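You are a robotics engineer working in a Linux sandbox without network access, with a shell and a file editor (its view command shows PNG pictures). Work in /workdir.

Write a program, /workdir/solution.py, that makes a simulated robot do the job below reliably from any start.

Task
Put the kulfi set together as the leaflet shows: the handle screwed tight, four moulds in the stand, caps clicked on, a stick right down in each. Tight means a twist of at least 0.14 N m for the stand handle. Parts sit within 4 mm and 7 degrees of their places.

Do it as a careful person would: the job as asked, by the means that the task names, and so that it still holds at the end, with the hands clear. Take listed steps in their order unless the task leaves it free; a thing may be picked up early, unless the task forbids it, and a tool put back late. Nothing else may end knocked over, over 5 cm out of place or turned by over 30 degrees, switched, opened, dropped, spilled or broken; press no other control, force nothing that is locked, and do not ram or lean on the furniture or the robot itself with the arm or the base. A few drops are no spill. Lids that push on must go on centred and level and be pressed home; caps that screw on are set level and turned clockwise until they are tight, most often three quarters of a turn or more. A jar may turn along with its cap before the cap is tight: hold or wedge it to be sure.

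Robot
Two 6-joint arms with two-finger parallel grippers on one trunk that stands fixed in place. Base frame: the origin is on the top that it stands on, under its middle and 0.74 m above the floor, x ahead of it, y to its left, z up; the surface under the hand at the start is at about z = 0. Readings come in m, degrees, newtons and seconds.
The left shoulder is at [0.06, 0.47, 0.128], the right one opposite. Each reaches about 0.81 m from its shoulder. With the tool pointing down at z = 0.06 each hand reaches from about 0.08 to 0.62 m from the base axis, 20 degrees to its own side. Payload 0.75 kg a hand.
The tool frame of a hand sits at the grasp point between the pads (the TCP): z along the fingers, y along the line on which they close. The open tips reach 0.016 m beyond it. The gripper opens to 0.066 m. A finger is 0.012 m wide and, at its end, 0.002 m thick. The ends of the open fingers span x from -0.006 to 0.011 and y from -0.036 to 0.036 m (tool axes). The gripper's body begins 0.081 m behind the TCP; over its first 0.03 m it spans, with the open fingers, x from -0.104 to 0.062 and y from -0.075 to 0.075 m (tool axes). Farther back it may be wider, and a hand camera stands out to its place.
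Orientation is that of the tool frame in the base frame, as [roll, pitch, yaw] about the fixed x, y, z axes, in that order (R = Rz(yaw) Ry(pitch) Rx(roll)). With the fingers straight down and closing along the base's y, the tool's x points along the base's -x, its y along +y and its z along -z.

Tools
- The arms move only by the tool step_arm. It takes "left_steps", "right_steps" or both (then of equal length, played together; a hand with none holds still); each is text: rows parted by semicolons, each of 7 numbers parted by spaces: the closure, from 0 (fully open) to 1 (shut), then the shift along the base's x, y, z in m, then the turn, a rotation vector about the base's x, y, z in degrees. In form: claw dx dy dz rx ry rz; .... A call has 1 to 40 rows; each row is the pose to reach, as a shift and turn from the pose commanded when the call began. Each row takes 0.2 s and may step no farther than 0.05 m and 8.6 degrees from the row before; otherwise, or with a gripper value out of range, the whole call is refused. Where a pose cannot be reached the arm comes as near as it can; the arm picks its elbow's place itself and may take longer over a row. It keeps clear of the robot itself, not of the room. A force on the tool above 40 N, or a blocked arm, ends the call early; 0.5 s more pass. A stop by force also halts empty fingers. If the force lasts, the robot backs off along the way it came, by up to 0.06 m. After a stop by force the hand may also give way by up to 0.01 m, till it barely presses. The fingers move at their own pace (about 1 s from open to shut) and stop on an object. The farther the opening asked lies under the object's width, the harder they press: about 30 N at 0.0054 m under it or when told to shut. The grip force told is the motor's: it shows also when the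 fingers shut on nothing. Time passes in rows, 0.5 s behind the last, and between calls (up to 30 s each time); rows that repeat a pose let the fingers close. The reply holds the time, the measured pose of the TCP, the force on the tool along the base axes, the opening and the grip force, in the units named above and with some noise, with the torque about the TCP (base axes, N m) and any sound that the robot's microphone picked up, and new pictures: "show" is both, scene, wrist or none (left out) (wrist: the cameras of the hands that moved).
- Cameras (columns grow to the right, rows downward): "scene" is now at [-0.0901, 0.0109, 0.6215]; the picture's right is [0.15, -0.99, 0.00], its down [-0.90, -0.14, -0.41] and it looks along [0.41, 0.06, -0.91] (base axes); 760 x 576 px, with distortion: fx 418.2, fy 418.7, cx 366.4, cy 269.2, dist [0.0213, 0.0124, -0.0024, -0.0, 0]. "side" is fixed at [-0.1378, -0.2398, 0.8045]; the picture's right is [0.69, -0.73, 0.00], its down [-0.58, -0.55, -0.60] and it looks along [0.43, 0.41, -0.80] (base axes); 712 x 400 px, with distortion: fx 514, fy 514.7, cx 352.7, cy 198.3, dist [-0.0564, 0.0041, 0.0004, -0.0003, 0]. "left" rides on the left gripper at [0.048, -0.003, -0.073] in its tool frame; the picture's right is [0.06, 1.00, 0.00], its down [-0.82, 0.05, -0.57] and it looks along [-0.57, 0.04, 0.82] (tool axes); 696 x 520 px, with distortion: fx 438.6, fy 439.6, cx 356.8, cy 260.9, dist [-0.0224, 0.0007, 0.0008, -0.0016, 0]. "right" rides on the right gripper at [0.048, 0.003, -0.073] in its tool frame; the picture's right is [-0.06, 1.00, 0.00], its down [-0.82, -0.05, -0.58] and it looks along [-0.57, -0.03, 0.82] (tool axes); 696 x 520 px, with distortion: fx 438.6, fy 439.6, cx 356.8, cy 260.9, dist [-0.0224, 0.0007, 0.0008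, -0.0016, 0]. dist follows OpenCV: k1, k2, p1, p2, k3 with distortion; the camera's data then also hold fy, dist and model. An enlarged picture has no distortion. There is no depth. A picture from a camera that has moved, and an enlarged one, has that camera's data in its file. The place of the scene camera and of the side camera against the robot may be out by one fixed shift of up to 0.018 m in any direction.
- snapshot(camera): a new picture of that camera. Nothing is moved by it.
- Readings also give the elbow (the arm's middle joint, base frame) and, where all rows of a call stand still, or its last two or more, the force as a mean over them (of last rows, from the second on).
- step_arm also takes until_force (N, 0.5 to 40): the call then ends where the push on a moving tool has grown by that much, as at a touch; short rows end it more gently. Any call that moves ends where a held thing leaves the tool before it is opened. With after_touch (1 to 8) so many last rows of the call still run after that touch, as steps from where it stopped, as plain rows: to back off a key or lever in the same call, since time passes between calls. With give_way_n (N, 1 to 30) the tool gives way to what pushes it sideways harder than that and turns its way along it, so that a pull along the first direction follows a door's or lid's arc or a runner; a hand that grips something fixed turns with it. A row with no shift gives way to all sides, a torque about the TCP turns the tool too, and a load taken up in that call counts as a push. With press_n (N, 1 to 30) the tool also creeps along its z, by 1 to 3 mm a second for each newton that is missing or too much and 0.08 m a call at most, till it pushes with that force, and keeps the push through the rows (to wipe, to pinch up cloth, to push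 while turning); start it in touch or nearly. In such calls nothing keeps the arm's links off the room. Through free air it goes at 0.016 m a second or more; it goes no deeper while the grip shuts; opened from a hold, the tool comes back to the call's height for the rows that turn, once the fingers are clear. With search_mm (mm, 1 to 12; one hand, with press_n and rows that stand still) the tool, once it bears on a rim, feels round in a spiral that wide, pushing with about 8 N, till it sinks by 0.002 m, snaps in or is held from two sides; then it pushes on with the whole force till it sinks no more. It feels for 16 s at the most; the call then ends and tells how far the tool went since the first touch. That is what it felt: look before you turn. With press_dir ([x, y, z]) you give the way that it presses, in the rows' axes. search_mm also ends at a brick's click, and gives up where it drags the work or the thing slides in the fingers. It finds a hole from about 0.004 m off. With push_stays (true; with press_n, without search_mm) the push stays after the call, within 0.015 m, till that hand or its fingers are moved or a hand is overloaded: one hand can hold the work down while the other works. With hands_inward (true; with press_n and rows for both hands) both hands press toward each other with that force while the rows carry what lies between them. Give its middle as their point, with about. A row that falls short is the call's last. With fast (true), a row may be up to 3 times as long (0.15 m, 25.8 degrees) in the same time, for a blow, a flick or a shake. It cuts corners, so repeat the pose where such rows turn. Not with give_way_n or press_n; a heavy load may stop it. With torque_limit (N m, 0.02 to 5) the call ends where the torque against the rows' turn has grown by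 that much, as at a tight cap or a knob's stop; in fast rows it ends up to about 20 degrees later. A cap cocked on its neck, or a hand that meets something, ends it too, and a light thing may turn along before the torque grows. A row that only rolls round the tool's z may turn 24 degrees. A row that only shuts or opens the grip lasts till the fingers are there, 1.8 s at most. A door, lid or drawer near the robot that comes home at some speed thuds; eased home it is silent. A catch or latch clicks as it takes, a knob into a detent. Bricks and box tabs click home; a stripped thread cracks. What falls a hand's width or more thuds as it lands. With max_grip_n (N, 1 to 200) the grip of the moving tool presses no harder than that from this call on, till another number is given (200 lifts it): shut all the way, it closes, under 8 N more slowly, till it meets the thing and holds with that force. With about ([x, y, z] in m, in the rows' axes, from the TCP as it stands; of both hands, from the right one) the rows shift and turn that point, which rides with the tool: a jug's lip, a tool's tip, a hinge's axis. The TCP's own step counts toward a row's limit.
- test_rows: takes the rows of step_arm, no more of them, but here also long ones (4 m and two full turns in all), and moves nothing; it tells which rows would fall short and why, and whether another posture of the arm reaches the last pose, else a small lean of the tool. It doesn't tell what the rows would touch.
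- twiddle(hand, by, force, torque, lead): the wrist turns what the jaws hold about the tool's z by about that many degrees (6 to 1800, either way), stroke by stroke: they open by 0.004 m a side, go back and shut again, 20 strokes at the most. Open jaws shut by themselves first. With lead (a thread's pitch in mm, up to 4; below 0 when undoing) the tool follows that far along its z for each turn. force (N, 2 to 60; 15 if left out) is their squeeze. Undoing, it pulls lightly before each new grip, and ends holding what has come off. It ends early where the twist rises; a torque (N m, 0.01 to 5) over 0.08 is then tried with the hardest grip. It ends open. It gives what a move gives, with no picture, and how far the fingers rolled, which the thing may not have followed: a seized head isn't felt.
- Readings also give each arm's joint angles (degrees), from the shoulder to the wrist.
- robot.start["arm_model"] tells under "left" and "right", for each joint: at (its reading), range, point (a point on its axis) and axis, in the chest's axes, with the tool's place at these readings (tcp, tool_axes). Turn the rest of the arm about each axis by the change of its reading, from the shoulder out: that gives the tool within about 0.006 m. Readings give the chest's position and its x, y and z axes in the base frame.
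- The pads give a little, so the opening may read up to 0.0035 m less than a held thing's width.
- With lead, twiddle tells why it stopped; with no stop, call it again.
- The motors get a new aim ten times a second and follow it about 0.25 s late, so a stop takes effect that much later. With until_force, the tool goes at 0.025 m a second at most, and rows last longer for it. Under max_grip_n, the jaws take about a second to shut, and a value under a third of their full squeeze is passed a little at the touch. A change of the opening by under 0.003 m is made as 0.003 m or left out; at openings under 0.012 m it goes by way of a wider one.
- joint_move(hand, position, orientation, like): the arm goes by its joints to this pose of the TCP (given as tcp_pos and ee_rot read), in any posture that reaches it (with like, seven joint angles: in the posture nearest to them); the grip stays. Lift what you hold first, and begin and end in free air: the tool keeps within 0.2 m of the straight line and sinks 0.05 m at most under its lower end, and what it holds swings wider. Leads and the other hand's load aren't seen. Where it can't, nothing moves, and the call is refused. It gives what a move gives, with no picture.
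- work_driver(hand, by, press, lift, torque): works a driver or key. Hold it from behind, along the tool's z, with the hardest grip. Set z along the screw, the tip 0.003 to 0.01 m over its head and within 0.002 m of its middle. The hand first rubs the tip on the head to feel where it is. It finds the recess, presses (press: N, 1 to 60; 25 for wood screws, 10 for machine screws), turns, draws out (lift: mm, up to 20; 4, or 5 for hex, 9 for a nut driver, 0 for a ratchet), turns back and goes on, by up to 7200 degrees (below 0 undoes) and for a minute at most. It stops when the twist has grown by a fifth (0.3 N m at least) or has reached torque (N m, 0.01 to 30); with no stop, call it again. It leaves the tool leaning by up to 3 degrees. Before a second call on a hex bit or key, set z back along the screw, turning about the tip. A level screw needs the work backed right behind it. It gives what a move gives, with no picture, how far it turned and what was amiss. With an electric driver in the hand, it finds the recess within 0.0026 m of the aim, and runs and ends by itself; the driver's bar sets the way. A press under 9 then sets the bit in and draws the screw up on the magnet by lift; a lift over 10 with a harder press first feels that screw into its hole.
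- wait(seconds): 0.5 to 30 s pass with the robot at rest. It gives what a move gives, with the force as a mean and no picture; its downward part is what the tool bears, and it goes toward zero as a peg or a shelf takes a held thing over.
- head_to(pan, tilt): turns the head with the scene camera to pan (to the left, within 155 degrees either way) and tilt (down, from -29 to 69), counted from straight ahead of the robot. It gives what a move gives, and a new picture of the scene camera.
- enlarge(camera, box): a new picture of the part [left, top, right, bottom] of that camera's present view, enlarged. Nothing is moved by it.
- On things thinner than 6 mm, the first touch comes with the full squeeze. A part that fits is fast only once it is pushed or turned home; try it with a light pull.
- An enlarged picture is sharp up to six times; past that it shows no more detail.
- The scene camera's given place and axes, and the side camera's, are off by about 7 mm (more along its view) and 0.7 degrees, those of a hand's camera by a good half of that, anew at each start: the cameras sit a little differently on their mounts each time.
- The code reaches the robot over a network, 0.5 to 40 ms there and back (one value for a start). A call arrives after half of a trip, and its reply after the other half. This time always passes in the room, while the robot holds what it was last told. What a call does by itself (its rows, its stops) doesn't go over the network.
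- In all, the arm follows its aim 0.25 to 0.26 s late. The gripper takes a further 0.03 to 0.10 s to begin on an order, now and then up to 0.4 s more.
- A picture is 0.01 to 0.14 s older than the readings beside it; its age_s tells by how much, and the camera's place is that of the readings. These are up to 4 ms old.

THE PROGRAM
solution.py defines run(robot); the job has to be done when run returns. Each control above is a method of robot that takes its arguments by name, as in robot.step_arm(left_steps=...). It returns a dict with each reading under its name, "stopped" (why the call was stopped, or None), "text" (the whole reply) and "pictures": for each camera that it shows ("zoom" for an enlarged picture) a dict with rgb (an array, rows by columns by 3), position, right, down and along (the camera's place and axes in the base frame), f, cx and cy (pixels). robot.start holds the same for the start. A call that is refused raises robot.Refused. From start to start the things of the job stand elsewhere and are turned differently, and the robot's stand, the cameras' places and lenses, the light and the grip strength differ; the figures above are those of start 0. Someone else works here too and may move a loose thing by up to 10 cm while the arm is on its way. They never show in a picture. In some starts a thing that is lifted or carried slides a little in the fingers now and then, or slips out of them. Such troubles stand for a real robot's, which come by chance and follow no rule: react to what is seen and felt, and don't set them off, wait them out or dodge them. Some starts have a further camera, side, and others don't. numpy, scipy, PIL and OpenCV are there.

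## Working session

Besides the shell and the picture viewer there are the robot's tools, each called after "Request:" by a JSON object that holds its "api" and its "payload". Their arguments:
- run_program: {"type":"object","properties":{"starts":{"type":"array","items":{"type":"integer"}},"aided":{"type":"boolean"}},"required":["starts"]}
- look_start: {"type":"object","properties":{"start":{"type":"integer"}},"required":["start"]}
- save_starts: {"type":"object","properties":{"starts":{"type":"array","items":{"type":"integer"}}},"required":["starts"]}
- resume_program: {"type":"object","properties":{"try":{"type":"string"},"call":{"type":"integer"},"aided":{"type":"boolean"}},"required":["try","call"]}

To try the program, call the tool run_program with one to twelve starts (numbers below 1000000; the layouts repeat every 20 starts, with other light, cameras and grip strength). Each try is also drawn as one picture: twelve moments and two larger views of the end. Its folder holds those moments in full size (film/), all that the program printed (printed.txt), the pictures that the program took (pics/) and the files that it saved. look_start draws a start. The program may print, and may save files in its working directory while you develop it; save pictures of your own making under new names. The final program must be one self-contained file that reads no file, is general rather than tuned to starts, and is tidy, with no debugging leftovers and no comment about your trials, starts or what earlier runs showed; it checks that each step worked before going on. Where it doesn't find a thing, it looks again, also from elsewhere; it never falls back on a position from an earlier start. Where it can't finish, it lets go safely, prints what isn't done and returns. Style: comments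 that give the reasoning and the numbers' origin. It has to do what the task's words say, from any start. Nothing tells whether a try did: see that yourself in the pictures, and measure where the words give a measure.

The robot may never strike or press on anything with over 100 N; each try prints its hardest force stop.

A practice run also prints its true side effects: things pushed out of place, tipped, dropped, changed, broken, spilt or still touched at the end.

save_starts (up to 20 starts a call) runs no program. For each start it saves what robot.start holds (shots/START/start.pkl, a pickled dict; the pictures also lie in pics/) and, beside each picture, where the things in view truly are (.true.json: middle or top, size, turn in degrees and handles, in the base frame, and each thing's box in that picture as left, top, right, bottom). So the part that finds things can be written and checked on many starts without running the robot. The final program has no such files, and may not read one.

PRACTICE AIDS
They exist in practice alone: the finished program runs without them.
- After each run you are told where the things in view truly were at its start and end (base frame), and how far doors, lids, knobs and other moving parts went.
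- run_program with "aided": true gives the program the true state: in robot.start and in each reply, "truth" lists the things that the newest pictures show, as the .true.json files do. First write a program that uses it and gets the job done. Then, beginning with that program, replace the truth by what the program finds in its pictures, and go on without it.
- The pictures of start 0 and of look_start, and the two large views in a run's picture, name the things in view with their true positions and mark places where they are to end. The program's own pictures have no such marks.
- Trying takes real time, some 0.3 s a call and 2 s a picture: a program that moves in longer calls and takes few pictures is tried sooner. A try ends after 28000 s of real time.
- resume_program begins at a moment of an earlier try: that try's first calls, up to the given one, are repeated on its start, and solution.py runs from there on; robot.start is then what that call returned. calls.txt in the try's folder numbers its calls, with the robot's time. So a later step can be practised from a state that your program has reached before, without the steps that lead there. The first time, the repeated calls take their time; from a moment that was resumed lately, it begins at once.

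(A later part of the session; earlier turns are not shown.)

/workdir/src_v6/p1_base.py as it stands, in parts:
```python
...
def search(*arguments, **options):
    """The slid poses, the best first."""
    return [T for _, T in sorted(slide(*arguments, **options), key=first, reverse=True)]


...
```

```bash
cd /workdir; grep -E "calibration|vs truth" runs/034_start283/log.txt | cut -c1-420 | head -12; echo; grep -E "calibration" runs/034_start2{75,79,87}/log.txt runs/031_start263/log.txt | cut -c1-420; awk '$1>=205 && $1<=233' runs/034_start283/detail.txt | cut -c1-200
```

```text
[58 127s] calibration [1.3 1.  0.6 0.7 1.1 0.4 0.9 0.5 0.3 0.5 0.3 0.5 0.8 0.4] dict_values([array([ 0.0033, -0.0168,  0.0942]), array([-0.0016, -0.0128,  0.0993])]) [0.304  0.0703 0.    ] [array([-0. , -0.4,  0.4,  0. , -0.5, -0.4,  0. ,  0.2, -0.3,  0.1, -0.9, -0.1, -0. ,  0.3, -1.3, -4.1,  4.5, 12.4, -1.1, -0.9, -0.8, -1.3, -0.3,  0. ]), array([-0.5, -0.1,  0.2,  0.6, -0.5,  0.2, -0. , -0. ,  0.1, -0.2,  0.1, -0.2
[67 127s] vs truth stand[3, 2, -1] mould[3, 2, -1] stick[4, 1, -1] mould[3, 1, -1] stick[3, 1, 0] mould[3, 2, 0] stick[5, 1, -2] mould[3, 2, -1] stick[4, 1, -1] cap[4, 1, 0] cap[4, 1, 0] cap[3, 2, 0] cap[3, 2, 1] handle[4, 1, -1] {'leaflet': 1, 'cap tray': 1, 'mould tray': 1, 'stand': 1, 'handle': 1, 'mould': 4, 'cap': 4, 'stick': 4}
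[244 427s] vs truth stand[3, 1, -1] mould[3, 2, -1] stick[3, 1, 0] mould[3, 1, -1] stick[3, 2, 0] mould[3, 2, -1] stick[4, 2, -2] mould[4, 2, -1] stick[4, 1, -1] cap[4, 1, 0] cap[3, 2, 1] cap[2, 2, 2] cap[3, 2, 1] handle[4, 3, 5] {'leaflet': 1, 'cap tray': 1, 'mould tray': 1, 'stand': 1, 'handle': 1, 'mould': 4, 'cap': 4, 'stick': 4}
[263 463s] vs truth stand[3, 2, -1] mould[3, 2, -2] stick[3, 2, 0] mould[3, 1, -1] stick[3, 1, -1] mould[3, 2, -1] stick[3, 2, 0] mould[4, 2, -1] stick[2, 2, 1] cap[4, 1, 0] cap[3, 1, 1] cap[3, 2, 2] cap[2, 2, 1] handle[3, 4, 5] {'leaflet': 1, 'cap tray': 1, 'mould tray': 1, 'stand': 1, 'handle': 1, 'mould': 4, 'cap': 4, 'stick': 4}
[305 547s] vs truth stand[4, 1, -1] mould[4, 2, -2] stick[3, 2, 0] mould[3, 1, -1] stick[3, 2, -1] mould[3, 2, 0] stick[3, 2, 0] mould[4, 2, -1] stick[2, 2, 1] cap[4, 1, 0] cap[3, 1, 1] cap[3, 2, 2] cap[2, 2, 1] handle[3, 3, 5] {'leaflet': 1, 'cap tray': 1, 'mould tray': 1, 'stand': 1, 'handle': 1, 'mould': 4, 'cap': 4, 'stick': 4}
[325 585s] vs truth stand[4, 2, -1] mould[3, 1, -1] stick[4, 1, -1] mould[3, 1, -1] stick[3, 2, -1] mould[3, 2, -1] stick[3, 2, 0] mould[4, 2, -2] stick[2, 2, 1] cap[4, 1, 0] cap[3, 1, 1] cap[3, 2, 1] cap[2, 2, 1] handle[4, 4, 5] {'leaflet': 1, 'cap tray': 1, 'mould tray': 1, 'stand': 1, 'handle': 1, 'mould': 4, 'cap': 4, 'stick': 4}
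[366 657s] vs truth stand[3, 1, -1] mould[3, 2, -1] stick[4, 1, -1] mould[3, 1, -1] stick[3, 2, -1] mould[3, 2, -1] stick[3, 2, 0] mould[3, 2, 0] stick[2, 2, 1] cap[4, 1, 0] cap[3, 1, 1] cap[3, 2, 1] cap[2, 2, 1] handle[3, 1, -1] {'leaflet': 1, 'cap tray': 1, 'mould tray': 1, 'stand': 1, 'handle': 1, 'mould': 4, 'cap': 4, 'stick': 4}
[389 693s] vs truth stand[3, 1, -1] mould[4, 2, -2] stick[3, 1, 0] mould[4, 2, -1] stick[3, 2, -1] mould[4, 2, -1] stick[3, 2, 0] mould[3, 2, -1] stick[2, 2, 1] cap[4, 1, 0] cap[3, 1, 1] cap[3, 2, 1] cap[2, 2, 1] handle[3, 1, -1] {'leaflet': 1, 'cap tray': 1, 'mould tray': 1, 'stand': 1, 'handle': 1, 'mould': 4, 'cap': 4, 'stick': 4}
[420 747s] vs truth stand[3, 1, -1] mould[3, 1, -1] stick[3, 1, 0] mould[3, 1, 0] stick[3, 2, -1] mould[2, 1, 1] stick[3, 2, 0] mould[4, 2, -1] stick[2, 2, 1] cap[4, 1, 0] cap[3, 1, 1] cap[3, 2, 1] cap[2, 2, 1] handle[3, 1, -1] {'leaflet': 1, 'cap tray': 1, 'mould tray': 1, 'stand': 1, 'handle': 1, 'mould': 4, 'cap': 4, 'stick': 4}
[448 803s] vs truth stand[4, 2, -1] mould[3, 1, 0] stick[3, 1, 0] mould[3, 1, 0] stick[3, 2, -1] mould[4, 1, -2] stick[3, 2, 0] mould[4, 2, -2] stick[2, 2, 1] cap[4, 1, 0] cap[3, 1, 0] cap[3, 2, 1] cap[2, 2, 1] handle[4, 2, -1] {'leaflet': 1, 'cap tray': 1, 'mould tray': 1, 'stand': 1, 'handle': 1, 'mould': 4, 'cap': 4, 'stick': 4}
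[510 916s] vs truth stand[3, 1, 0] mould[4, 1, -1] stick[3, 1, 0] mould[2, 1, 1] stick[3, 2, -1] mould[3, 1, 0] stick[3, 2, 0] mould[4, 2, -2] stick[2, 2, 1] cap[4, 1, 0] cap[3, 1, 0] cap[3, 2, 1] cap[2, 2, 1] handle[3, 1, 0] {'leaflet': 1, 'cap tray': 1, 'mould tray': 1, 'stand': 1, 'handle': 1, 'mould': 4, 'cap': 4, 'stick': 4}

runs/034_start275/log.txt:[58 125s] calibration [0.8 1.1 1.4 0.4 0.6 1.2 1.6 0.5 0.7 0.9 0.4 0.5 0.7 0.9] dict_values([array([-0.0017, -0.0076,  0.0955]), array([-0.0029, -0.0162,  0.1027])]) [ 0.3032  0.0633 -0.    ] [array([-0.3,  0.5, -0.3,  0.1,  0. ,  1. ,  0. , -0.2, -0.4, -0.9, -0.1, -0.3,  0.1, -0.3, -0.8,  0. ,  0.3, -0. ,  1.5,  0.5,  0.2, -1.1, -0.8, -0.2]), array([ 0.8,  0.1, -0.1, -0.7, -0.2, -0.3,  0. ,
runs/034_start279/log.txt:[60 145s] calibration [0.6 1.2 0.9 0.8 0.8 1.5 0.7 0.3 1.  0.6 0.7 0.6 0.9 0.6] dict_values([array([ 0.0006, -0.0101,  0.0979]), array([-0.0027, -0.0134,  0.0825])]) [ 0.3091  0.0734 -0.    ] [array([-1. ,  0.2,  0.3,  0.2, -0.3, -0.7,  0. , -0.3, -0.6, -0.2, -0.2, -0.2,  0.2, -1.3, -0.3,  0. , -0.1, -0.4,  1.3,  0. , -0.7,  1.5, -0.9,  0.1]), array([ 1.3,  0.4, -0.2, -0.9, -1.1,  0.4, -0. ,
runs/034_start287/log.txt:[58 127s] calibration [0.8 1.7 1.4 0.9 0.4 1.4 1.4 0.8 0.9 0.7 0.8 0.6 1.3 0.6] dict_values([array([ 0.0006, -0.014 ,  0.0812]), array([ 0.0029, -0.0118,  0.103 ])]) [ 0.3622  0.0595 -0.    ] [array([-0.7,  0.1,  0.1,  0.4,  0.5, -0.6,  0. , -0.1, -0. , -0.2, -0.8, -0.2, -0. ,  0.6, -0.3, -0.1,  0. , -0.3, -2.2, -0. ,  2.1,  0.3,  0.1,  0.1]), array([-1.2, -0. , -0. ,  1.1,  0.5, -1. ,  0. ,
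runs/031_start263/log.txt:[58 122s] calibration [1.2 0.5 1.2 0.9 0.8 1.3 0.8 0.8 0.4 0.4 0.8 0.7 0.6 0.6] dict_values([array([ 0.0003, -0.0068,  0.0924]), array([-0.0047, -0.0138,  0.096 ])]) [0.3041 0.0698 0.    ] [array([ 0.1, -0.3,  0.3,  0. , -0.5, -0.3,  0. ,  0. , -0.3,  0.1, -0.2, -0.1, -0.1,  0.7, -0.6, -0.1, -0.1, -0.3,  0.7, -0.1,  0.8,  0.4,  0.1,  0. ]), array([-0.6, -0.3,  0.4,  0.6, -0.6,  0.1, -0. ,  0
205 372.0 step_arm {'left_steps': 4}  [0.3366, 0.0621, 0.1779] [-1.8, -1.2, 1.7] [0.39, 0.1, 0.16] 0.0262 []
206 373.4 step_arm {'left_steps': 4}  [0.3359, 0.0608, 0.1779] [-3.6, 2.2, 0.6] [0.38, -0.1, 0.12] 0.0262 []
207 374.3 step_arm {'left_steps': 2}  [0.3362, 0.0605, 0.1779] [1.5, -3.7, -0.6] [0.37, 0.07, -0.07] 0.0262 []
208 376.1 step_arm {'left_steps': 3}  [0.3356, 0.0604, 0.1778] [-2.2, 3.1, -1.4] [-0.1, -0.03, -0.02] 0.0432 []
209 384.4 step_arm {'left_steps': 39}  [0.3401, 0.0614, 0.1811] [2.5, -4.2, 2.1] [0.1, 0.02, -0.13] 0.0434 []
210 385.3 step_arm {'left_steps': 2}  [0.3406, 0.0607, 0.1823] [-6.6, 6.2, -5.5] [-0.06, -0.07, 0.15] 0.0434 []
211 385.3 snapshot {'camera': 'left'}  
212 387.2 step_arm {'left_steps': 3}  [0.3414, 0.0543, 0.1838] [-8.8, 13.2, -5.0] [-0.12, 0.03, -0.14] 0.0434 []
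213 388.1 step_arm {'left_steps': 2}  [0.3413, 0.0547, 0.1812] [0.9, 0.1, 2.6] [-0.12, 0.02, -0.1] 0.0433 []
214 389.0 step_arm {'left_steps': 2}  [0.3404, 0.0547, 0.1795] [0.2, -1.8, 3.6] [0.06, 0.0, 0.06] 0.0432 []
215 389.9 step_arm {'left_steps': 2}  [0.3387, 0.055, 0.1798] [-6.7, 9.5, -5.7] [-0.09, -0.11, 0.1] 0.0432 []
216 391.4 step_arm {'left_steps': 3}  [0.3371, 0.0535, 0.1798] [-2.8, 2.7, -0.2] [-0.01, 0.0, 0.09] 0.0264 []
217 392.8 step_arm {'left_steps': 4}  [0.3357, 0.0535, 0.1798] [-0.8, -1.3, 7.4] [0.14, 0.0, 0.16] 0.0263 []
218 394.1 step_arm {'left_steps': 4}  [0.3348, 0.054, 0.1795] [-3.6, 1.9, 4.1] [-0.22, -0.15, 0.14] 0.0263 []
219 395.4 step_arm {'left_steps': 4}  [0.3343, 0.0557, 0.1797] [-6.9, 8.7, -0.4] [-0.32, -0.08, 0.1] 0.0263 []
220 396.7 step_arm {'left_steps': 4}  [0.3352, 0.0573, 0.1794] [0.9, -2.8, 7.7] [-0.1, -0.02, 0.14] 0.0263 []
221 398.0 step_arm {'left_steps': 4}  [0.3359, 0.0589, 0.1796] [-6.3, 9.5, 0.2] [-0.19, -0.05, 0.12] 0.0263 []
222 399.4 step_arm {'left_steps': 4}  [0.3372, 0.0602, 0.1796] [-7.8, 10.8, 0.6] [-0.13, -0.13, 0.15] 0.0262 []
223 400.7 step_arm {'left_steps': 4}  [0.3388, 0.0611, 0.1797] [-7.0, 8.3, 0.3] [-0.07, -0.08, 0.18] 0.0262 []
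224 402.0 step_arm {'left_steps': 4}  [0.3407, 0.0613, 0.1794] [1.8, -2.9, 4.6] [0.0, -0.04, 0.11] 0.026 []
225 403.3 step_arm {'left_steps': 4}  [0.342, 0.0607, 0.1794] [-5.9, 7.3, -0.5] [-0.31, -0.29, 0.13] 0.0259 []
226 404.6 step_arm {'left_steps': 4}  [0.3429, 0.06, 0.1793] [0.7, -0.6, 3.2] [-0.1, 0.05, 0.18] 0.0258 []
227 405.9 step_arm {'left_steps': 4}  [0.3436, 0.0592, 0.1793] [-1.2, -0.3, 3.5] [-0.16, 0.01, 0.31] 0.0254 []
228 407.2 step_arm {'left_steps': 4}  [0.3462, 0.0581, 0.1794] [5.8, -9.0, 7.4] [0.12, 0.06, 0.13] 0.0224 []
229 408.2 step_arm {'left_steps': 2}  [0.3462, 0.058, 0.1795] [-3.7, 4.3, 0.4] [0.02, -0.08, -0.04] 0.0224 []
230 410.3 step_arm {'left_steps': 3}  [0.3457, 0.0589, 0.1785] [-5.4, 7.1, -4.0] [-0.07, -0.15, 0.04] 0.0434 []
231 418.6 step_arm {'left_steps': 39}  [0.3469, 0.0582, 0.1829] [-3.4, 2.2, -0.8] [-0.04, -0.07, -0.09] 0.0434 []
232 419.6 step_arm {'left_steps': 2}  [0.3478, 0.058, 0.1851] [-1.7, 1.5, -1.8] [0.04, -0.01, 0.11] 0.0434 []
233 419.6 snapshot {'camera': 'left'}  
```

```bash
cd /workdir; cat src/p4*.py; sed -n 1,137p src/p2*.py
```

```text
# ---------------------------------------------------------------------------------------------
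# The head's camera
# ---------------------------------------------------------------------------------------------

GAZES = [(0, 52), (15, 48), (-15, 48), (0, 44)]     # pan and tilt; the first shows all that the arms reach


class Head:
    """Once it has the table in view the head is left alone, so one calibration serves."""

    def __init__(self, link, pan, tilt):
        self.link = link
        self.whole = View(link.call('head_to', pan=pan, tilt=tilt)['pictures']['scene'])

    def enlarged(self, middle, half):
        half = np.minimum(half, self.whole.size / 2)
        middle = np.clip(middle, half, self.whole.size - half)
        box = [int(round(value)) for value in (*(middle - half), *(middle + half))]
        return self.link.call('enlarge', camera='scene', box=box)['pictures']['zoom']

    def close_up(self, point, radius):
        half = max(radius / self.whole.pixel_size(point), self.whole.size[1] / 12)
        half = half * self.whole.size / self.whole.size[1]
        return View(self.enlarged(self.whole.pixels(point), half), self.whole.T)

    def panorama(self):
        """The table in one sharp picture, pieced together from six enlarged ones."""
        f, size = 2.8 * self.whole.f[0], (self.whole.size * (2.8, 1.8)).astype(int)
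        total, weights = 0, 1e-6
        for middle in itertools.product((0.18, 0.5, 0.82), (0.345, 0.655)):
            tile = self.enlarged(middle * self.whole.size, 0.18 * self.whole.size)
            scale = f / tile['f']
            warp = np.c_[scale * np.eye(2), size / 2 - scale * np.array([tile['cx'], tile['cy']])]
            rows, columns = (np.minimum(np.arange(n), np.arange(n)[::-1]) for n in tile['rgb'].shape[:2])
            weight = cv2.warpAffine(np.outer(rows, columns).astype(np.float32), warp, tuple(map(int, size)))[..., None]
            total += weight * cv2.warpAffine(tile['rgb'], warp, tuple(map(int, size)), flags=cv2.INTER_CUBIC)
            weights += weight
        view = View({'rgb': total / weights, 'f': f, 'cx': size[0] / 2, 'cy': size[1] / 2}, self.whole.T)
        view.masked = weights[..., 0] < 200     # the blank margin and the tiles' outermost pixels
        return view

    def calibrate(self, stand):
        """Moves the camera to where it sees the stand in the place that the arms found for it."""
        view = self.close_up(stand.centre(), 0.1)
        guess = search(view, STAND, [stand.T @ spin(a * DEG) for a in (-3, 0, 3)], 150, level=False)[0]
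        trust = belief(15 * MM, 15 * MM, 0.7 * DEG, 0.7 * DEG, pivot=view.T[:3, 3] - stand.T[:3, 3])
        seen, share, _ = fit([view], STAND, guess, trust, expected=stand.T, blurs=(8, 6, 4, 3, 2, 1.5, 1, 1))
        if share < 0.55:
            raise Trouble('the head does not see the stand where the hands saw it')
        self.whole.T = stand.T @ inv(seen) @ self.whole.T


# ---------------------------------------------------------------------------------------------
# Calibration of the arms: the stand, seen from many postures, has to come out in one place
# ---------------------------------------------------------------------------------------------

FINGERTIPS = np.array([4, 0, 10]) * MM
SIGHTING_ERROR = np.repeat([0.4 * MM, 0.15 * DEG], 3)


def viewpoints(room, arm, target, nearest):
    """Postures that show the target to the hand's camera from all sides, from this far or a bit more."""
    towards, postures = heading_of(target - arm.shoulder), []
    for _ in range(4000):
        heading, tilt, roll, distance = room.random.uniform([-50, 0, -110, nearest], [50, 60, 110, nearest + 0.1])
        R = hand_axes(towards + heading * DEG, tilt * DEG) @ rot(roll * DEG * Z)
        sight = R @ rot(-25 * DEG * Y) @ Z     # passes between the open fingertips
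        q = arm.solve(pose(R, target - distance * sight - R @ arm.given_mount[:3, 3]))
        # The arm may not be calibrated yet, so it keeps three times the usual room.
        if sight[2] < -0.5 and q is not None and room.clearance(arm, q, OPEN)[0] > 3 * WIDE:
            postures.append(q)
            if len(postures) == 60:
                break
    return np.array(postures)


def most_telling(arm, postures, count):
    """The postures that tell the joints' errors apart best, in the order of the shortest way."""
    if len(postures) < count:
        return postures
    cameras = [arm.true_chain(postures, e)[0] @ arm.mount(e) @ shift(0.2 * Z)
               for e in np.r_[[np.zeros(len(ERROR_SIZES))], np.diag(ERROR_SIZES)]]
    effects = np.array([[gap(A, B) for A, B in zip(cameras[0], moved)] for moved in cameras[1:]])
    effects = np.r_[effects, np.eye(6)[:, None].repeat(len(postures), axis=1) * 0.05] / SIGHTING_ERROR
    told = np.einsum('inj,knj->nik', effects, effects)
    known, chosen = np.eye(len(effects)), []
    for _ in range(count):
        chosen.append(np.linalg.slogdet(known + told)[1].argmax())
        known, told[chosen[-1]] = known + told[chosen[-1]], 0
    return min(itertools.permutations(postures[chosen]),
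               key=lambda order: np.abs(np.diff(order, axis=0)).max(axis=1).sum())


def stand_seen(view, T):
    """The stand's pose in a picture from a camera that may be some degrees out; None if it isn't there."""
    guesses = [shift(depth * view.T[:3, 2]) @ T @ spin(turn * DEG)
               for turn in (-8, -4, 0, 4, 8) for depth in (-0.015, 0, 0.015)]
    trust = belief(30 * MM, 30 * MM, 8 * DEG, 8 * DEG)
    fits = [fit([view], STAND, guess, trust, blurs=(8, 6, 4, 3, 2, 1.5, 1, 1))
            for guess in search(view, STAND, guesses, 160, level=False)[:2]]
    T, share, _ = max(fits, key=evidence)
    return T if share > 0.6 else None


def fingertips_seen(arm, views):
    """The fingertips in the camera's frame: in the mean of some pictures only the fingers are sharp."""
    mean = View({'rgb': np.mean([view.rgb for view in views], axis=0), 'f': views[0].f[0], 'fy': views[0].f[1],
                 'cx': views[0].c[0], 'cy': views[0].c[1]}, arm.given_mount)
    fingers = finger_edges(arm.opening())
    trust = belief(4 * MM, 4 * MM, 0.3 * DEG, 0.3 * DEG, pivot=arm.given_mount[:3, 3])
    guesses = search(mean, fingers, [shift(z * MM * Z) for z in range(-9, 10, 3)], 60)[:3]
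    tool, share, _ = max((fit([mean], fingers, T, trust, np.eye(4), blurs=(10, 7, 5, 3, 2, 1.5, 1))
                          for T in guesses), key=evidence)
    return place(inv(arm.given_mount) @ tool, FINGERTIPS) if share > 0.5 else None


def solve_errors(arms, stand, sightings, fingertips):
    """Fits both arms' errors and the stand's place to all sightings; returns each one's misfit."""
    count = len(ERROR_SIZES)

    def stand_pose(x):
        return shift([*(x[-3:-1] * 20 * MM), 0]) @ stand.T @ spin(x[-1] * 3 * DEG)

    def misfits(x):
        rows = []
        for arm, errors in zip(arms, x[:-3].reshape(2, count) * ERROR_SIZES):
            if sightings[arm]:
                q, seen = map(np.array, zip(*sightings[arm]))
                T = arm.true_chain(q, errors)[0] @ arm.mount(errors) @ seen @ inv(stand_pose(x))
                rows.append(np.c_[place(T, stand.centre()) - stand.centre(),
                                  Rotation.from_matrix(T[:, :3, :3]).as_rotvec()] / SIGHTING_ERROR)
        return np.concatenate(rows)

    def residuals(x):
        tips = [(place(inv(arm.mount(errors)), FINGERTIPS) - fingertips[arm]) / (0.3 * MM)
                for arm, errors in zip(arms, x[:-3].reshape(2, count) * ERROR_SIZES) if fingertips.get(arm) is not None]
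        return np.r_[misfits(x).ravel(), np.ravel(tips), x]

    x = least_squares(residuals, np.r_[np.ravel([arm.errors / ERROR_SIZES for arm in arms]), 0, 0, 0],
                      loss='soft_l1', f_scale=2.5, xtol=1e-4).x
    result = np.abs(misfits(x)).max(axis=1)
    arms[0].errors, arms[1].errors = x[:-3].reshape(2, count) * ERROR_SIZES
    stand.T = stand_pose(x)
    return result


# ---------------------------------------------------------------------------------------------
# An arm: where its tool truly is, and how to bring it somewhere in spite of its soft joints
# ---------------------------------------------------------------------------------------------

OPEN = 0.066
JOINTS = [0, 1, 3, 4, 5, 6]     # the third of the seven readings belongs to no joint
# Measured from commands and readings: a joint rests up to STICTION short of its command. For each
# N m of the arm's weight on it, that grows by BINDING and the joint droops by DROOP.
STICTION = np.array([0.30, 0.05, 0.20, 0.08, 0.10, 0.24]) * DEG
BINDING = np.array([0, 0.095, 0.095, 0, 0, 0]) * DEG
DROOP = np.array([0, 0.175, 0.16, 0.8, 0.4, 0.3]) * DEG
# A joint's torque (N m) per radian that its command leads it.
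STIFFNESS = np.array([50, 290, 260, 45, 60, 11.5])
# What calibration finds, and how large each is likely to be: joint offsets, bending per N m,
# shifts of the shoulder and of the fingers, and the camera's shift and turn on its mount.
OFFSETS, BENDING, BASE, TOOL, MOUNT = slice(0, 6), slice(6, 12), slice(12, 15), slice(15, 18), slice(18, 24)
ERROR_SIZES = np.r_[np.array([0.7, 1, 1, 2.5, 2.5, 2.5]) * DEG, np.array([0.01, 0.1, 0.2, 0.4, 0.2, 0.2]) * DEG,
                    np.full(6, 1 * MM), np.full(3, 4 * MM), np.full(3, 0.3 * DEG)]
# Balls (x, y, z, radius; mm, tool frame) that cover the hand behind its fingers: the rail, the
# small camera, the large camera housing opposite it, the motor and the wrist.
HAND_BALLS = np.array(
    [(x, y, -84, 14) for x in (-11, 11) for y in range(-63, 64, 18)]
    + [(52, 0, -79, 13), (35, 0, -86, 8), (-80, 0, -108, 28), (-45, 0, -118, 16), (0, 0, -115, 30),
       (0, 0, -160, 36), (0, 0, -200, 42)]) * MM
LIMB_BALLS = 12                 # so many more, of 45 mm, cover the upper arm and the forearm


def turns(axis, angles):
    """Rotation matrices about a coordinate axis (0, 1 or 2), for any array of angles."""
    R = np.zeros(np.shape(angles) + (3, 3))
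    i, j = (axis + 1) % 3, (axis + 2) % 3
    R[..., axis, axis] = 1
    R[..., i, i] = R[..., j, j] = np.cos(angles)
    R[..., j, i] = np.sin(angles)
    R[..., i, j] = -np.sin(angles)
    return R


class Arm:
    """Joint values q are the motors' readings; poses T are the tool's true ones unless 'read'."""

    def __init__(self, link, side):
        self.link, self.side = link, side
        start = link.robot.start
        model = start['arm_model'][side]
        points = np.array(model['point'])[JOINTS]
        self.sign = model['axis'][0][2]         # the two arms are mirror images
        self.shoulder = points[1] + start['chest position']
        upper = points[2] - points[1]
        self.lengths = np.linalg.norm([upper, points[4] - points[2], model['tcp'] - points[4]], axis=1)
        self.crook = np.arccos(upper[2] / self.lengths[0]) - model['at'][1] * DEG
        self.low, self.high = np.array(model['range'])[JOINTS].T * DEG
        # Stay off the stops, the stretched elbow and the straight wrist, where the arm loses a motion.
        self.low = np.maximum(self.low + 8 * DEG, [-np.pi, -np.pi, self.crook + 16 * DEG, -np.pi, 14 * DEG, -np.pi])
        self.high = self.high - np.array([8, 8, 18, 8, 8, 8]) * DEG
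        self.given_mount = inv(self.read_pose()) @ camera_pose(start['pictures'][side])
        self.errors = np.zeros(len(ERROR_SIZES))
        self.closure = 0.0
        self.held = None
        self.way_out = None         # while the hand is in among things: the pose to withdraw to
        self.known = None, None     # the reading from which the joints were last worked out, and they
        self.command = self.undrooped(self.joints())    # the joint values of the commanded pose
        self.slack = np.zeros(6)    # how far each command leads its joint, droop aside

    # -- readings

    def read_pose(self):
        R = Rotation.from_euler('xyz', self.link.reading[self.side + '_ee_rot'], degrees=True)
        return pose(R.as_matrix(), self.link.reading[self.side + '_tcp_pos'])

    def joints(self):
        """The joints' readings, refined by the tool's place, which is told more finely."""
        if self.known[0] is not self.link.reading:
            q = np.array(self.link.reading[self.side + '_joint angles'])[JOINTS] * DEG
            weights = np.repeat([1 / (0.1 * MM), 1 / (0.05 * DEG)], 3)
            J = self.jacobian(q) * weights[:, None]
            miss = gap(self.chain(q)[0], self.read_pose()) * weights
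            self.known = self.link.reading, q + np.linalg.solve(J.T @ J + np.eye(6) / (0.04 * DEG) ** 2, J.T @ miss)
        return self.known[1]

    def opening(self):
        return self.link.reading[self.side + '_gripper_width']

    # -- kinematics

    def chain(self, q):
        """The tool's pose as read, the joints' axes and a point on each; q may be many rows."""
        q = np.moveaxis(q, -1, 0)
        waist = turns(2, self.sign * q[0])
        elbow = self.shoulder + self.lengths[0] * (waist @ turns(1, q[1] + self.crook))[..., 2]
        forearm = waist @ turns(1, q[1] + q[2] - np.pi / 2)
        wrist = elbow + self.lengths[1] * forearm[..., 0]
        rolled = forearm @ turns(0, self.sign * q[3])
        hand = rolled @ turns(1, q[4]) @ turns(0, self.sign * q[5]) @ turns(1, np.pi / 2)
        T = np.zeros(q.shape[1:] + (4, 4))
        T[..., :3, :3], T[..., :3, 3], T[..., 3, 3] = hand, wrist + self.lengths[2] * hand[..., 2], 1
        axes = [self.sign * waist[..., 2], waist[..., 1], waist[..., 1], self.sign * forearm[..., 0],
                rolled[..., 1], self.sign * hand[..., 2]]
        shoulder = self.shoulder + 0 * elbow
        return T, np.stack(axes, -2), np.stack([shoulder, shoulder, elbow, wrist, wrist, wrist], -2)

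    def jacobian(self, q):
        T, axes, points = self.chain(q)
        return np.r_[np.cross(axes, T[:3, 3] - points).T, axes.T]

    def weight_torques(self, q):
        """Gravity's torque on each joint, from the usual link masses (kg) of this kind of arm."""
        T, axes, points = self.chain(q)
        shoulder, elbow, wrist = np.moveaxis(points[..., 1:4, :], -2, 0)
        masses = [(1, 0.79, 0.13 * shoulder + 0.87 * elbow), (2, 0.73, 0.38 * elbow + 0.62 * wrist),
                  (5, 0.70, T[..., :3, 3] + T[..., :3, :3] @ [-0.02, 0, -0.1])]
        return sum((np.arange(6) <= last) * -9.81 * mass
                   * np.cross(axes, centre[..., None, :] - points)[..., 2] for last, mass, centre in masses)

    def true_chain(self, q, errors=None):
        e = self.errors if errors is None else errors
        T, _, points = self.chain(q + e[OFFSETS] + e[BENDING] * self.weight_torques(q))
        return shift(e[BASE]) @ T @ shift(e[TOOL]), points + e[BASE]

    def tool(self, q=None):
        return self.true_chain(self.joints() if q is None else q)[0]

    def mount(self, errors=None):
        return nudge(self.given_mount, (self.errors if errors is None else errors)[MOUNT])

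    def solve(self, T, beyond=0.0):
        """The readings at which the tool truly has pose T, or None if that is out of easy reach."""
        T = shift(-self.errors[BASE]) @ T @ shift(-self.errors[TOOL])
        upper, fore, hand = self.lengths
        wrist = T[:3, 3] - hand * T[:3, 2] - self.shoulder
        cosine = (wrist @ wrist - upper ** 2 - fore ** 2) / (2 * upper * fore)
        if abs(cosine) > 1:
            return None
        bend, heading = np.arccos(cosine), heading_of(wrist)
        lean = angle_between(wrist, Z) - np.arctan2(fore * np.sin(bend), upper + fore * cosine)
```

```bash
cd /workdir; cat src/p6*.py; ls runs/034_start283/ov | grep wires | head; python - <<'E'
import glob,re,numpy as np
np.set_printoptions(suppress=True,linewidth=200)
for f in sorted(glob.glob('/workdir/runs/*/log.txt')):
    t=open(f).read()
    m=re.search(r'calibration.*?\[array\(\[(.*?)\]\), array\(\[(.*?)\]\)\]',t,re.S)
    if m:
        a=[np.array(eval('['+g.replace('\n','')+']')) for g in m.groups()]
        print(f.split('/')[3], a[0][15:21], a[1][15:21])
E
```

```text
# ---------------------------------------------------------------------------------------------
# The work cell: getting about, and knowing what is where
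# ---------------------------------------------------------------------------------------------

COUNTS = {'leaflet': 1, 'cap tray': 1, 'mould tray': 1, 'stand': 1, 'handle': 1, 'mould': 4, 'cap': 4, 'stick': 4}
# The share of a thing's edges that a picture has to show: midway between true and chance fits.
SURE = {'leaflet': 0.5, 'cap tray': 0.5, 'mould tray': 0.5, 'stand': 0.58, 'handle': 0.6, 'mould': 0.62,
        'cap': 0.58, 'stick': 0.55}


def levelled(view, shape, T, others=()):
    """The pose of a thing that stands flat on the table, from a looser fit."""
    middle = place(T, shape.middle)
    T = on_table(shift(view.on_level(view.pixels(middle), shape.middle[2]) - middle) @ T)
    return fit([view], shape, T, belief(10 * MM, 0.01 * MM, 0.01 * DEG, 5 * DEG), others=others, blurs=(3, 2, 1.5)).T


class Cell:
    def __init__(self, robot):
        self.link = Link(robot)
        self.arms = Arm(self.link, 'left'), Arm(self.link, 'right')
        self.room = Room(self.arms)
        self.head, self.gazes = None, itertools.cycle(GAZES)
        self.calibrated = False
        self.overview = None    # the head's latest picture of the whole table
        self.earlier = None     # the last such picture in which all things were accounted for
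        self.homes = []         # the things as they were in it
        self.ghosts = []        # things that a picture seemed to show, and a closer one did not
        self.doubts = []        # things that a hand did not find as they seemed

    def go(self, arm, q, margin=WIDE):
        """Only one arm is out at a time."""
        self.park(self.room.other(arm))
        arm.travel(self.room.route(arm, q, margin))

    def park(self, arm):
        if np.abs(arm.rest_posture() - arm.joints()).max() > 8 * DEG:
            arm.travel(self.room.route(arm, arm.rest_posture(), 2 * WIDE))
            arm.anchor()

    def begin(self):
        """Nothing has been seen yet, so each arm draws in and up before it swings aside."""
        for arm in self.arms:
            arm.travel([arm.rest_posture(heading_of(arm.tool()[:3, 3] - arm.shoulder)), arm.rest_posture()])
            arm.anchor()
        self.head = Head(self.link, *next(self.gazes))

    def head_view(self, point=None, radius=None):
        view = self.head.panorama() if point is None else self.head.close_up(point, radius)
        for arm in self.arms:
            arm.mask(view)
        return view

    # -- finding things

    def survey(self):
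        """Looks over the table afresh: first where things were or belong, then everywhere."""
        room = self.room
        self.overview = None    # frees its memory first
        view = self.overview = self.head_view()
        if self.earlier is not None:
            # Ten grey levels are well above the grain, which the blur has taken down further.
            view.changed = np.abs(cv2.blur(view.rgb - self.earlier, (3, 3))).max(axis=2) > 10
        loose = [part for part in room.parts if not part.arm and part.seat is None]
        known, room.parts = room.parts, room.besides(*loose)
        moved = [part for part in loose if not any(map(part.is_like, self.homes))]
        for kind in COUNTS:
            if kind == 'stand':
                self.find_stand(view)
            else:
                self.seek(view, kind, [part.T for part in moved if part.kind == kind])
            if kind not in SEATS and not room.all(kind):
                room.parts = known      # to keep clear of, until a better look
                if not self.calibrated:
                    self.head = Head(self.link, *next(self.gazes))
                raise Trouble(f'the {kind} is not to be seen')
        if (self.calibrated and len(room.parts) == sum(COUNTS.values())
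                and not any(part.stray or part.arm for part in room.parts)):
            self.earlier, self.homes = cv2.convertScaleAbs(view.rgb), [copy.copy(part) for part in room.parts]

    def candidates(self, view, kind, shape, hints):
        """Where the picture shows this kind of thing, the likeliest first; `hints` are lists of guesses."""
        others = [] if kind == 'stand' else self.room.parts

        def ranked(fits, least):
            """The farthest stick shows a dozen edge points beyond chance; much less tells nothing."""
            note('ranked', kind, *[f'{share:.2f}/{n} {ps(T)}' for T, share, n in sorted(fits, key=evidence, reverse=True)[:6]])
            return [found.T for found in sorted(fits, key=evidence, reverse=True)
                    if found.share > least and evidence(found) > 8]

        hinted = [confirm(view, shape, guesses, others) for guesses in hints]
        yield from ranked(hinted, SURE[kind] + 0.08)
        # A poorer fit has to hold its own against the rest of the picture, though with a head start.
        fits = [Fit(T, share + 0.08, count) for T, share, count in hinted if share > SURE[kind]]
        fits += [confirm(view, shape, guesses, others) for guesses in self.room.askew(kind)]
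        yield from ranked(fits + self.search_all_over(view, kind, shape, others), SURE[kind])

    def search_all_over(self, view, kind, shape, others):
        ground = self.room.ground()
        if kind not in COLOURS:
            coarse = ground[(np.round(ground[:, :2] / GRID) % 6 == 0).all(axis=1)]
            return find(view, shape, [shift(spot) @ T for spot in coarse for T in LIES[kind]], 4 * GRID, others, 1)
        by_change = kind in SEATS and view.changed is not None
        unexplained = view.changed.copy() if by_change else np.ones_like(view.masked)
        for part in others:
            if part.kind in COLOURS and COLOURS[part.kind][0] in COLOURS[kind]:
                # A stick has the trays' colour: on their floors it shows only as a change.
                for body in part.shape.boxes[1:] if by_change and 'tray' in part.kind else [part.shape.skin]:
                    unexplained &= ~view.silhouette(place(part.T, body), 4)
        cues = colour_cues(view, ground)
        cue = unexplained & np.any([cues[colour] for colour in COLOURS[kind]], axis=0)
        missing, rests = max(1, COUNTS[kind] - len(self.room.all(kind))), LIES[kind]
        if kind in SEATS and self.homes:
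            view, rests = view.focused(unexplained), rests + LEANS[kind]
        guesses = list(places_by_colour(view, shape, rests, ground, cue, missing + 2))
        # What is mostly hidden has so few edges that they may all be found by chance.
        return [found for found in find(view, shape, guesses, 2 * GRID, others, missing)
                if view.shows(place(found.T, shape.skin), others).mean() > 0.35]

    def find_stand(self, view):
        room, shape = self.room, self.room.assembly()
        hints = [[room.stand.T @ T for T in LIES['stand']]] if room.stand else []
        T = next(self.candidates(view, 'stand', shape, hints), None)
        if T is None:
            return
        room.stand = room.stand or Part('stand', T)
        # A quarter turn changes its looks by little: that has to be worth more than a stick's edges.
        unturned = max((T @ spin(a * DEG) for a in (0, 90, 180, 270)), key=lambda U: U[:3, 0] @ room.stand.T[:3, 0])
        if evidence(recognise(view, shape, unturned)) > evidence(recognise(view, shape, T)) - 20:
            T = unturned
        room.move_stand(levelled(view, shape, T))
        room.parts.append(room.stand)
        # What is loose on the stand and in plain view has to be there still.
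        for part in room.seated():
            if not part.fast and not (part.kind == 'mould' and room.on_seat('cap', part.seat)):
                T, share, _ = recognise(view, part.shape, part.T, room.besides(part), 2 * MM)
                note('seated', part.kind, part.seat, round(share, 2), gs(part.T, T))
                if 0 < share < SURE[part.kind] - 0.1:
                    room.parts.remove(part)

    def seek(self, view, kind, last_seen=()):
        """Adds the things of this kind that the picture shows, until none is missing."""
        room, shape = self.room, SHAPES[kind]
        if len(room.all(kind)) == COUNTS[kind]:
            return
        usual = room.holders(kind) + [room.seat_pose(kind, seat) for seat in room.free_seats(kind)]
        usual += [home.T for home in self.homes if home.kind == kind and home.seat is None]
        for T in self.candidates(view, kind, shape, [[T] for T in [*usual, *last_seen]]):
            part = Part(kind, levelled(view, shape, T) if 'tray' in kind else T)
            if any(np.linalg.norm(part.centre() - other.centre()) < 25 * MM for other in room.all(kind)):
                continue
            if kind in SEATS and (self.homes or room.holders(kind)):
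                if any(map(part.is_like, self.ghosts)) or not self.is_borne_out(part):
                    note('rejected', kind, ps(T))
                    continue
                if any(map(part.is_like, self.doubts)) or not any(part.is_like(Part(kind, U)) for U in usual):
                    part.stray = view
            part.seat = None if part.stray else room.seat_of(part)
            note('seek', kind, ps(T), part.seat, 'stray' if part.stray else '')
            room.parts.append(part)
            if len(room.all(kind)) == COUNTS[kind]:
                return

    def is_borne_out(self, part):
        """A part is where it was before, or else the head's picture has changed wherever it would show.

        That tells it from the trays' rims and from the drawings on the leaflet.
        """
        view, shape = self.overview, part.shape
        if view.changed is None or any(map(part.is_like, self.homes)):
            return True
        points = place(part.T, shape.middle + 0.7 * (shape.skin - shape.middle))
        shown = view.shows(points, self.room.parts)
        return shown.mean() < 0.3 or view.at(view.changed, points[shown]).mean() > 0.4

    def look_at(self, points, others=(), views=()):
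        """A hand's picture from where most of these points show, and from another side than these views."""
        middle = points.mean(axis=0)

        def merit(stance):
            arm, q = stance
            eye = (arm.tool(q) @ arm.mount())[:3, 3]
            apart = min([angle_between(eye - middle, view.T[:3, 3] - middle) for view in views] + [50 * DEG])
            return apart * (0.1 + in_sight(eye, points, others).mean())

        for arm in sorted(self.arms, key=lambda arm: np.linalg.norm(middle - arm.shoulder)):
            postures = viewpoints(self.room, arm, middle, 0.22)
            if len(postures):
                self.go(*max(((arm, q) for q in postures), key=merit), 2 * WIDE)
                arm.jaws(OPEN)
                return arm.look()
        raise Trouble(f'no hand can look at {middle.round(2)}')

    def look_around(self, kind):
        """Searches the table with the hands' cameras, first round the stand, which hides the most."""
        room, spots = self.room, self.room.ground()
        squares = np.array(list(itertools.product((0.14, 0.31, 0.48), (-0.4, -0.2, 0, 0.2, 0.4), [0])))
        for square in sorted(squares, key=lambda square: np.linalg.norm(square - room.stand.centre() - 0.06 * X)):
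            near = spots[np.abs(spots - square).max(axis=1) < 0.1] + 5 * MM * Z
            if len(near) > 50:
                self.seek(self.look_at(near[::5], room.parts, [self.overview]), kind)
            if any(part.seat is None for part in room.all(kind)):
                return
        self.earlier, self.ghosts = None, []    # it may have been ruled out wrongly
        raise Trouble(f'a {kind} is nowhere to be seen')

    def examine(self, part):
        """A stray may lean on something in any way, so it is fitted freely to pictures from three sides."""
        others, views = self.room.besides(part), [part.stray]
        for _ in range(2):
            views.append(self.look_at(place(part.T, part.shape.skin), others, views))
        T, share, _ = triangulate(views, part.shape, part.T, others, lambda T: self.room.could_rest(part, T))
        note('examined', part.kind, round(share, 2), ps(part.T), ps(T), place(T, part.shape.middle))
        tell_truth(self)
        if share < 0.68 or not self.room.could_rest(part, T) or any(
                Part(part.kind, T).is_like(other) for other in others if not other.stray):
            self.ghosts.append(Part(part.kind, part.T))
            raise Trouble(f'what looked like a {part.kind} is none')
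        part.T, part.stray = T, None
        part.seat = self.room.seat_of(part)

    def doubt(self, part, reason):
        """The trouble to raise when a part is not as it seemed. If it seems so again, it is examined."""
        self.doubts.append(Part(part.kind, part.T))
        return Trouble(reason)

    def watch_stand(self):
        """Follows small shifts of the stand with the head."""
        room, shape = self.room, self.room.assembly()
        view = self.head_view(place(room.stand.T, shape.middle), 0.11)
        held = [part for part in room.parts if part.arm]
        T, share, _ = recognise(view, shape, room.stand.T, held)
        T = levelled(view, shape, T, held)
        moved = np.linalg.norm(gap(room.stand.T, T)[:3])
        note('watch stand', round(share, 2), gs(room.stand.T, T))
        if share < SURE['stand'] or moved > 8 * MM:
            raise Trouble('the stand is not where it was')
        room.move_stand(T)
        return moved

    # -- calibration

    def calibrate(self):
        room, stand = self.room, self.room.stand
        self.watch_stand()
        as_seen = stand.T
        sightings, fingertips = {arm: [] for arm in self.arms}, {}
        try:
            for arm in self.arms:
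                views = []
                for q in most_telling(arm, viewpoints(room, arm, stand.centre(), 0.17), 7):
                    self.go(arm, q, 2.5 * WIDE)
                    self.link.call('wait', seconds=0.5)
                    views.append(arm.look())
                    T = stand_seen(views[-1], stand.T)
                    if T is not None:
                        sightings[arm].append((arm.joints(), inv(views[-1].T) @ T))
                        solve_errors(self.arms, stand, sightings, fingertips)
                if len(sightings[arm]) < 5:
                    raise Trouble(f'the {arm.side} hand does not see the stand')
                fingertips[arm] = fingertips_seen(arm, views)
            self.park(arm)
            misfits = solve_errors(self.arms, stand, sightings, fingertips)
            note('calibration', misfits.round(1), fingertips.values(), stand.T[:3, 3], [(arm.errors / ERROR_SIZES).round(1) for arm in self.arms])
            found, stand.T = stand.T, as_seen
            if self.watch_stand() > 1.5 * MM or np.median(misfits) > 4:
                raise Trouble('the stand has moved while the arms were being calibrated on it')
            stand.T = found
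            self.head.calibrate(stand)
        except Trouble:
            for arm in self.arms:
                arm.errors = np.zeros(len(ERROR_SIZES))
            raise
        self.calibrated = True
        room.parts = [stand]    # all else was placed by a camera that has now been moved
0012_001a_wires_80.jpg
0012_002a_wires_70.jpg
0033_017a_wires_48.jpg
0033_018a_wires_59.jpg
0033_019a_wires_59.jpg
0056_034a_wires_82.jpg
0056_035a_wires_82.jpg
0056_036a_wires_82.jpg
0059_037a_wires_80.jpg
0059_038a_wires_71.jpg
025_start132 [] []
025_start133 [] []
025_start134 [] []
025_start135 [] []
025_start136 [] []
025_start137 [] []
025_start138 [] []
025_start139 [] []
025_start145 [] []
025_start147 [] []
026_start240 [] []
026_start241 [] []
026_start242 [] []
026_start243 [] []
026_start244 [] []
026_start245 [] []
026_start246 [] []
026_start247 [] []
027_start137 [] []
027_start139 [] []
027_start250 [] []
027_start251 [] []
027_start252 [] []
027_start253 [] []
027_start255 [] []
027_start257 [] []
031_start260 [] []
031_start262 [] []
031_start263 [] []
031_start264 [] []
031_start267 [] []
031_start268 [] []
031_start269 [] []
031_start271 [] []
034_start273 [] []
034_start275 [] []
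034_start278 [] []
034_start279 [] []
034_start283 [] []
034_start287 [] []
034_start288 [] []
034_start291 [] []
```

```bash
cd /workdir; python - <<'E'
import glob,re,os,numpy as np
np.set_printoptions(suppress=True,linewidth=200)
for f in sorted(glob.glob('/workdir/runs/*/log.txt')):
    t=open(f).read()
    for l in re.findall(r'\] calibration.*',t):
        a=[np.array(eval('['+g+']')) for g in re.findall(r'array\(\[(.*?)\]\)',l)]
        d=os.path.dirname(f); w=sorted(x for x in os.listdir(d+'/ov') if 'wires' in x)
        print(f.split('/')[3], *[x[15:21] for x in a if len(x)==24], 'None' if 'None' in l else '', [x[-6:-4] for x in w[2:8]])
E
python - <<'E'
import cv2,numpy as np
d='/workdir/runs/034_start283/ov/'
ims=[cv2.imread(d+n) for n in ('0033_017a_wires_48.jpg','0033_018a_wires_59.jpg','0056_034a_wires_82.jpg')]
cv2.imwrite('/workdir/m.png',np.hstack(ims))
E
```

```text
025_start132 [-0.1 -0.1  0.7  1.6  1.4  0.4] [-0.1  0.1  0.1  1.1 -0.7 -1.6]  ['83', '83', '83', '83', '83', '61']
025_start133 [ 0.1  0.3 -0.1  1.2  2.  -0.8] [-0.2 -0.4 -0.1  0.5 -0.   0.3]  ['82', '82', '82', '82', '82', '82']
025_start134 [-0.1  0.3 -1.  -0.1  0.4 -0.9] [-0.3  0.4 -0.4 -1.1 -0.5  0.9]  ['82', '82', '82', '82', '82', '82']
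025_start135 [-0.1  0.2  0.   0.1  0.1 -1.2] [-0.1  0.2  0.1  1.4  0.4 -1.6]  ['82', '82', '71', '82', '82', '82']
025_start136 [-0.2  0.2 -0.3 -0.3  0.2 -0.8] [-0.1  0.  -0.4  0.5 -0.6 -0.5]  ['82', '82', '82', '82', '82', '72']
025_start137 [-0.1  0.3  0.2  0.2  0.3 -1.7] [-0.2  0.2  0.1  0.9  0.4 -1.8]  ['82', '82', '82', '82', '82', '72']
025_start138 [-0.2  0.1  0.4 -0.1  0.1  1.6] [-0.2  0.4  0.4 -0.2 -0.4  1.1]  ['82', '82', '82', '82', '82', '82']
025_start139 [-0.2 -0.1  0.2 -0.8  0.3  0.5] [-0.1  0.3  0.2  0.3  0.5  1.8]  ['82', '82', '82', '82', '82', '82']
025_start145 [-0.1 -0.  -0.3 -1.3 -0.5  0.2] [-0.3  0.1 -0.  -0.1 -0.9  0.2]  ['82', '82', '82', '82', '82', '82']
025_start147 [ 0.1  0.1 -0.5 -1.4 -0.6  0.6] [-0.1  0.2 -0.3 -0.4  0.2  1.4]  ['82', '82', '82', '82', '82', '82']
026_start240 [-0.3 -0.3 -0.1  0.   0.2  0.7] [-0.2  0.3  0.5 -1.1 -0.9  0.8]  ['82', '82', '82', '82', '82', '82']
026_start241 [-0.   0.2 -0.3  0.2  0.5  0.2] [-0.2 -0.2 -0.   0.5  0.1 -0.2]  ['82', '82', '82', '82', '82', '71']
026_start242 [ 0.   0.3 -0.1  1.6  0.9 -1.6] [-0.4  0.2 -0.   0.6  0.8  0.7]  ['82', '82', '70', '82', '82', '70']
026_start243 [-0.3 -0.1 -0.1  0.8  0.3 -0.5] [-0.1  0.2  0.1  0.   1.3  0.7]  ['82', '82', '82', '82', '82', '82']
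026_start244 [-0.  -0.  -0.1 -0.8  0.1 -0.5] [-0.2  0.2  0.  -1.5 -0.3 -0.2]  ['82', '82', '82', '82', '82', '82']
026_start245 [-0.1 -0.2 -0.2 -0.5 -0.8  0.9] [-0.2  0.1 -0.1  0.4 -0.2 -0.1]  ['83', '83', '83', '82', '82', '72']
026_start246 [-0.1 -0.5  0.3 -0.4  0.5  0.8] [-0.2  0.2  0.2 -1.7 -0.5  1.8]  ['82', '82', '82', '82', '60', '61']
026_start247 [-0.1  0.  -0.3 -0.1 -0.1  0.7] [ 0.   0.1 -0.1 -0.2 -0.5  0.5]  ['83', '83', '83', '82', '82', '82']
027_start137 [ 0.   0.2  0.2  0.2  0.3 -1.7] [-0.2  0.2  0.   0.9  0.4 -1.8]  ['82', '82', '82', '82', '82', '72']
027_start139 [-0.2 -0.1  0.1 -0.8  0.3  0.5] [-0.1  0.2  0.3  0.3  0.5  1.8]  ['82', '82', '82', '82', '82', '82']
027_start250 [-0.1  0.1  0.   0.6  0.2  0.7] [-0.2  0.1 -0.1 -0.8  0.1  0.7]  ['82', '82', '82', '82', '82', '82']
027_start251 [-0.2  0.1 -0.4 -0.6  0.1  1.4] [-0.1  0.1 -0.6 -0.1 -0.8  0.2]  ['82', '83', '82', '82', '82', '82']
027_start252 [-0.3 -0.1  0.6  1.1  0.3 -1.1] [-0.3  0.   0.4  0.9 -0.3  0.1]  ['82', '82', '82', '82', '82', '58']
027_start253 [ 0.   0.1 -0.3 -0.5 -0.7 -0.3] [-0.2 -0.1 -0.3 -0.1  0.3 -0.6]  ['83', '83', '82', '82', '82', '82']
027_start255 [-0.2  0.2  0.4 -0.9  0.4  1.2] [ 0.   0.3  0.3  1.5  0.4 -0.9]  ['82', '82', '82', '83', '83', '83']
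027_start257 [-0.1 -0.   0.1  0.5 -0.1 -0.4] [-0.3  0.4  0.2 -0.  -0.1 -0.9]  ['82', '82', '71', '82', '82', '82']
031_start260 [-0.3 -0.2 -0.  -1.1 -0.1  0.7] [-0.2  0.5  0.2 -1.1  1.2 -0.7]  ['82', '82', '82', '82', '82', '82']
031_start262 [-0.1  0.3  0.2  1.9 -0.2 -0.3] [-0.2  0.2  0.7 -0.4 -0.9 -0.4]  ['82', '82', '82', '82', '82', '82']
031_start263 [-0.1 -0.1 -0.3  0.7 -0.1  0.8] [-0.   0.2 -0.1 -0.1  1.  -0.9]  ['83', '83', '83', '82', '82', '82']
031_start264 [ 0.   0.1 -0.1 -0.1 -0.   0.6] [-0.2  0.2  0.1  0.3 -0.4  0.6]  ['82', '82', '82', '82', '82', '82']
031_start267 [ 0.   0.1 -0.3  0.5  0.3 -1.9] [-0.1  0.1 -0.   0.3  0.   0.6]  ['82', '82', '72', '82', '82', '82']
031_start268 [-0.1 -0.1  0.1  0.5  0.6  1. ] [-0.3  0.2 -0.2 -0.8  0.1  0.7]  ['82', '82', '82', '81', '81', '81']
031_start269 [-0.2  0.2  0.6 -0.8  0.5  0.4] [-0.3 -0.1  0.1  0.5 -0.6 -1.5]  ['82', '82', '82', '82', '82', '82']
031_start271 [ 0.   0.1 -0.4  0.3  0.7 -0.1] [-0.1  0.1 -0.5  0.9  0.1 -2. ]  ['82', '82', '82', '82', '82', '73']
034_start273 [-0.1  0.3 -0.1 -1.8  0.3  1.3] [-0.  -0.5 -0.1 -1.3  0.3  2.5]  ['82', '82', '64', '82', '82', '59']
034_start275 [ 0.   0.3 -0.   1.5  0.5  0.2] [-0.1  0.2 -0.2  0.8  0.5 -2.4]  ['82', '82', '63', '82', '73', '82']
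034_start278 [-0.2  0.1  0.3  0.4  0.6  0.5] [0.1 0.4 0.3 0.6 0.6 0.6]  ['80', '78', '83', '83', '83', '82']
034_start279 [ 0.  -0.1 -0.4  1.3  0.  -0.7] [-0.3  0.2  0.1 -1.8  0.4  2. ]  ['82', '82', '59', '82', '48', '62']
034_start283 [-4.1  4.5 12.4 -1.1 -0.9 -0.8] [ 0.  -0.  -0.3  0.5  0.4 -1.3]  ['48', '59', '59', '82', '82', '82']
034_start287 [-0.1  0.  -0.3 -2.2 -0.   2.1] [ 0.1  0.2  0.1  1.3 -0.8 -2. ]  ['44', '82', '58', '82', '82', '70']
034_start288 [-0.3 -0.5 -0.  -1.  -0.6  0.2] [ 0.   0.  -0.3  0.7 -1.  -0.7]  ['82', '82', '82', '83', '83', '70']
034_start291 [ 0.1  0.2 -0.3  1.7  0.6 -0.8] [-0.2 -0.1 -0.1 -0.5 -1.1  2.2]  ['82', '82', '70', '82', '82', '64']
```

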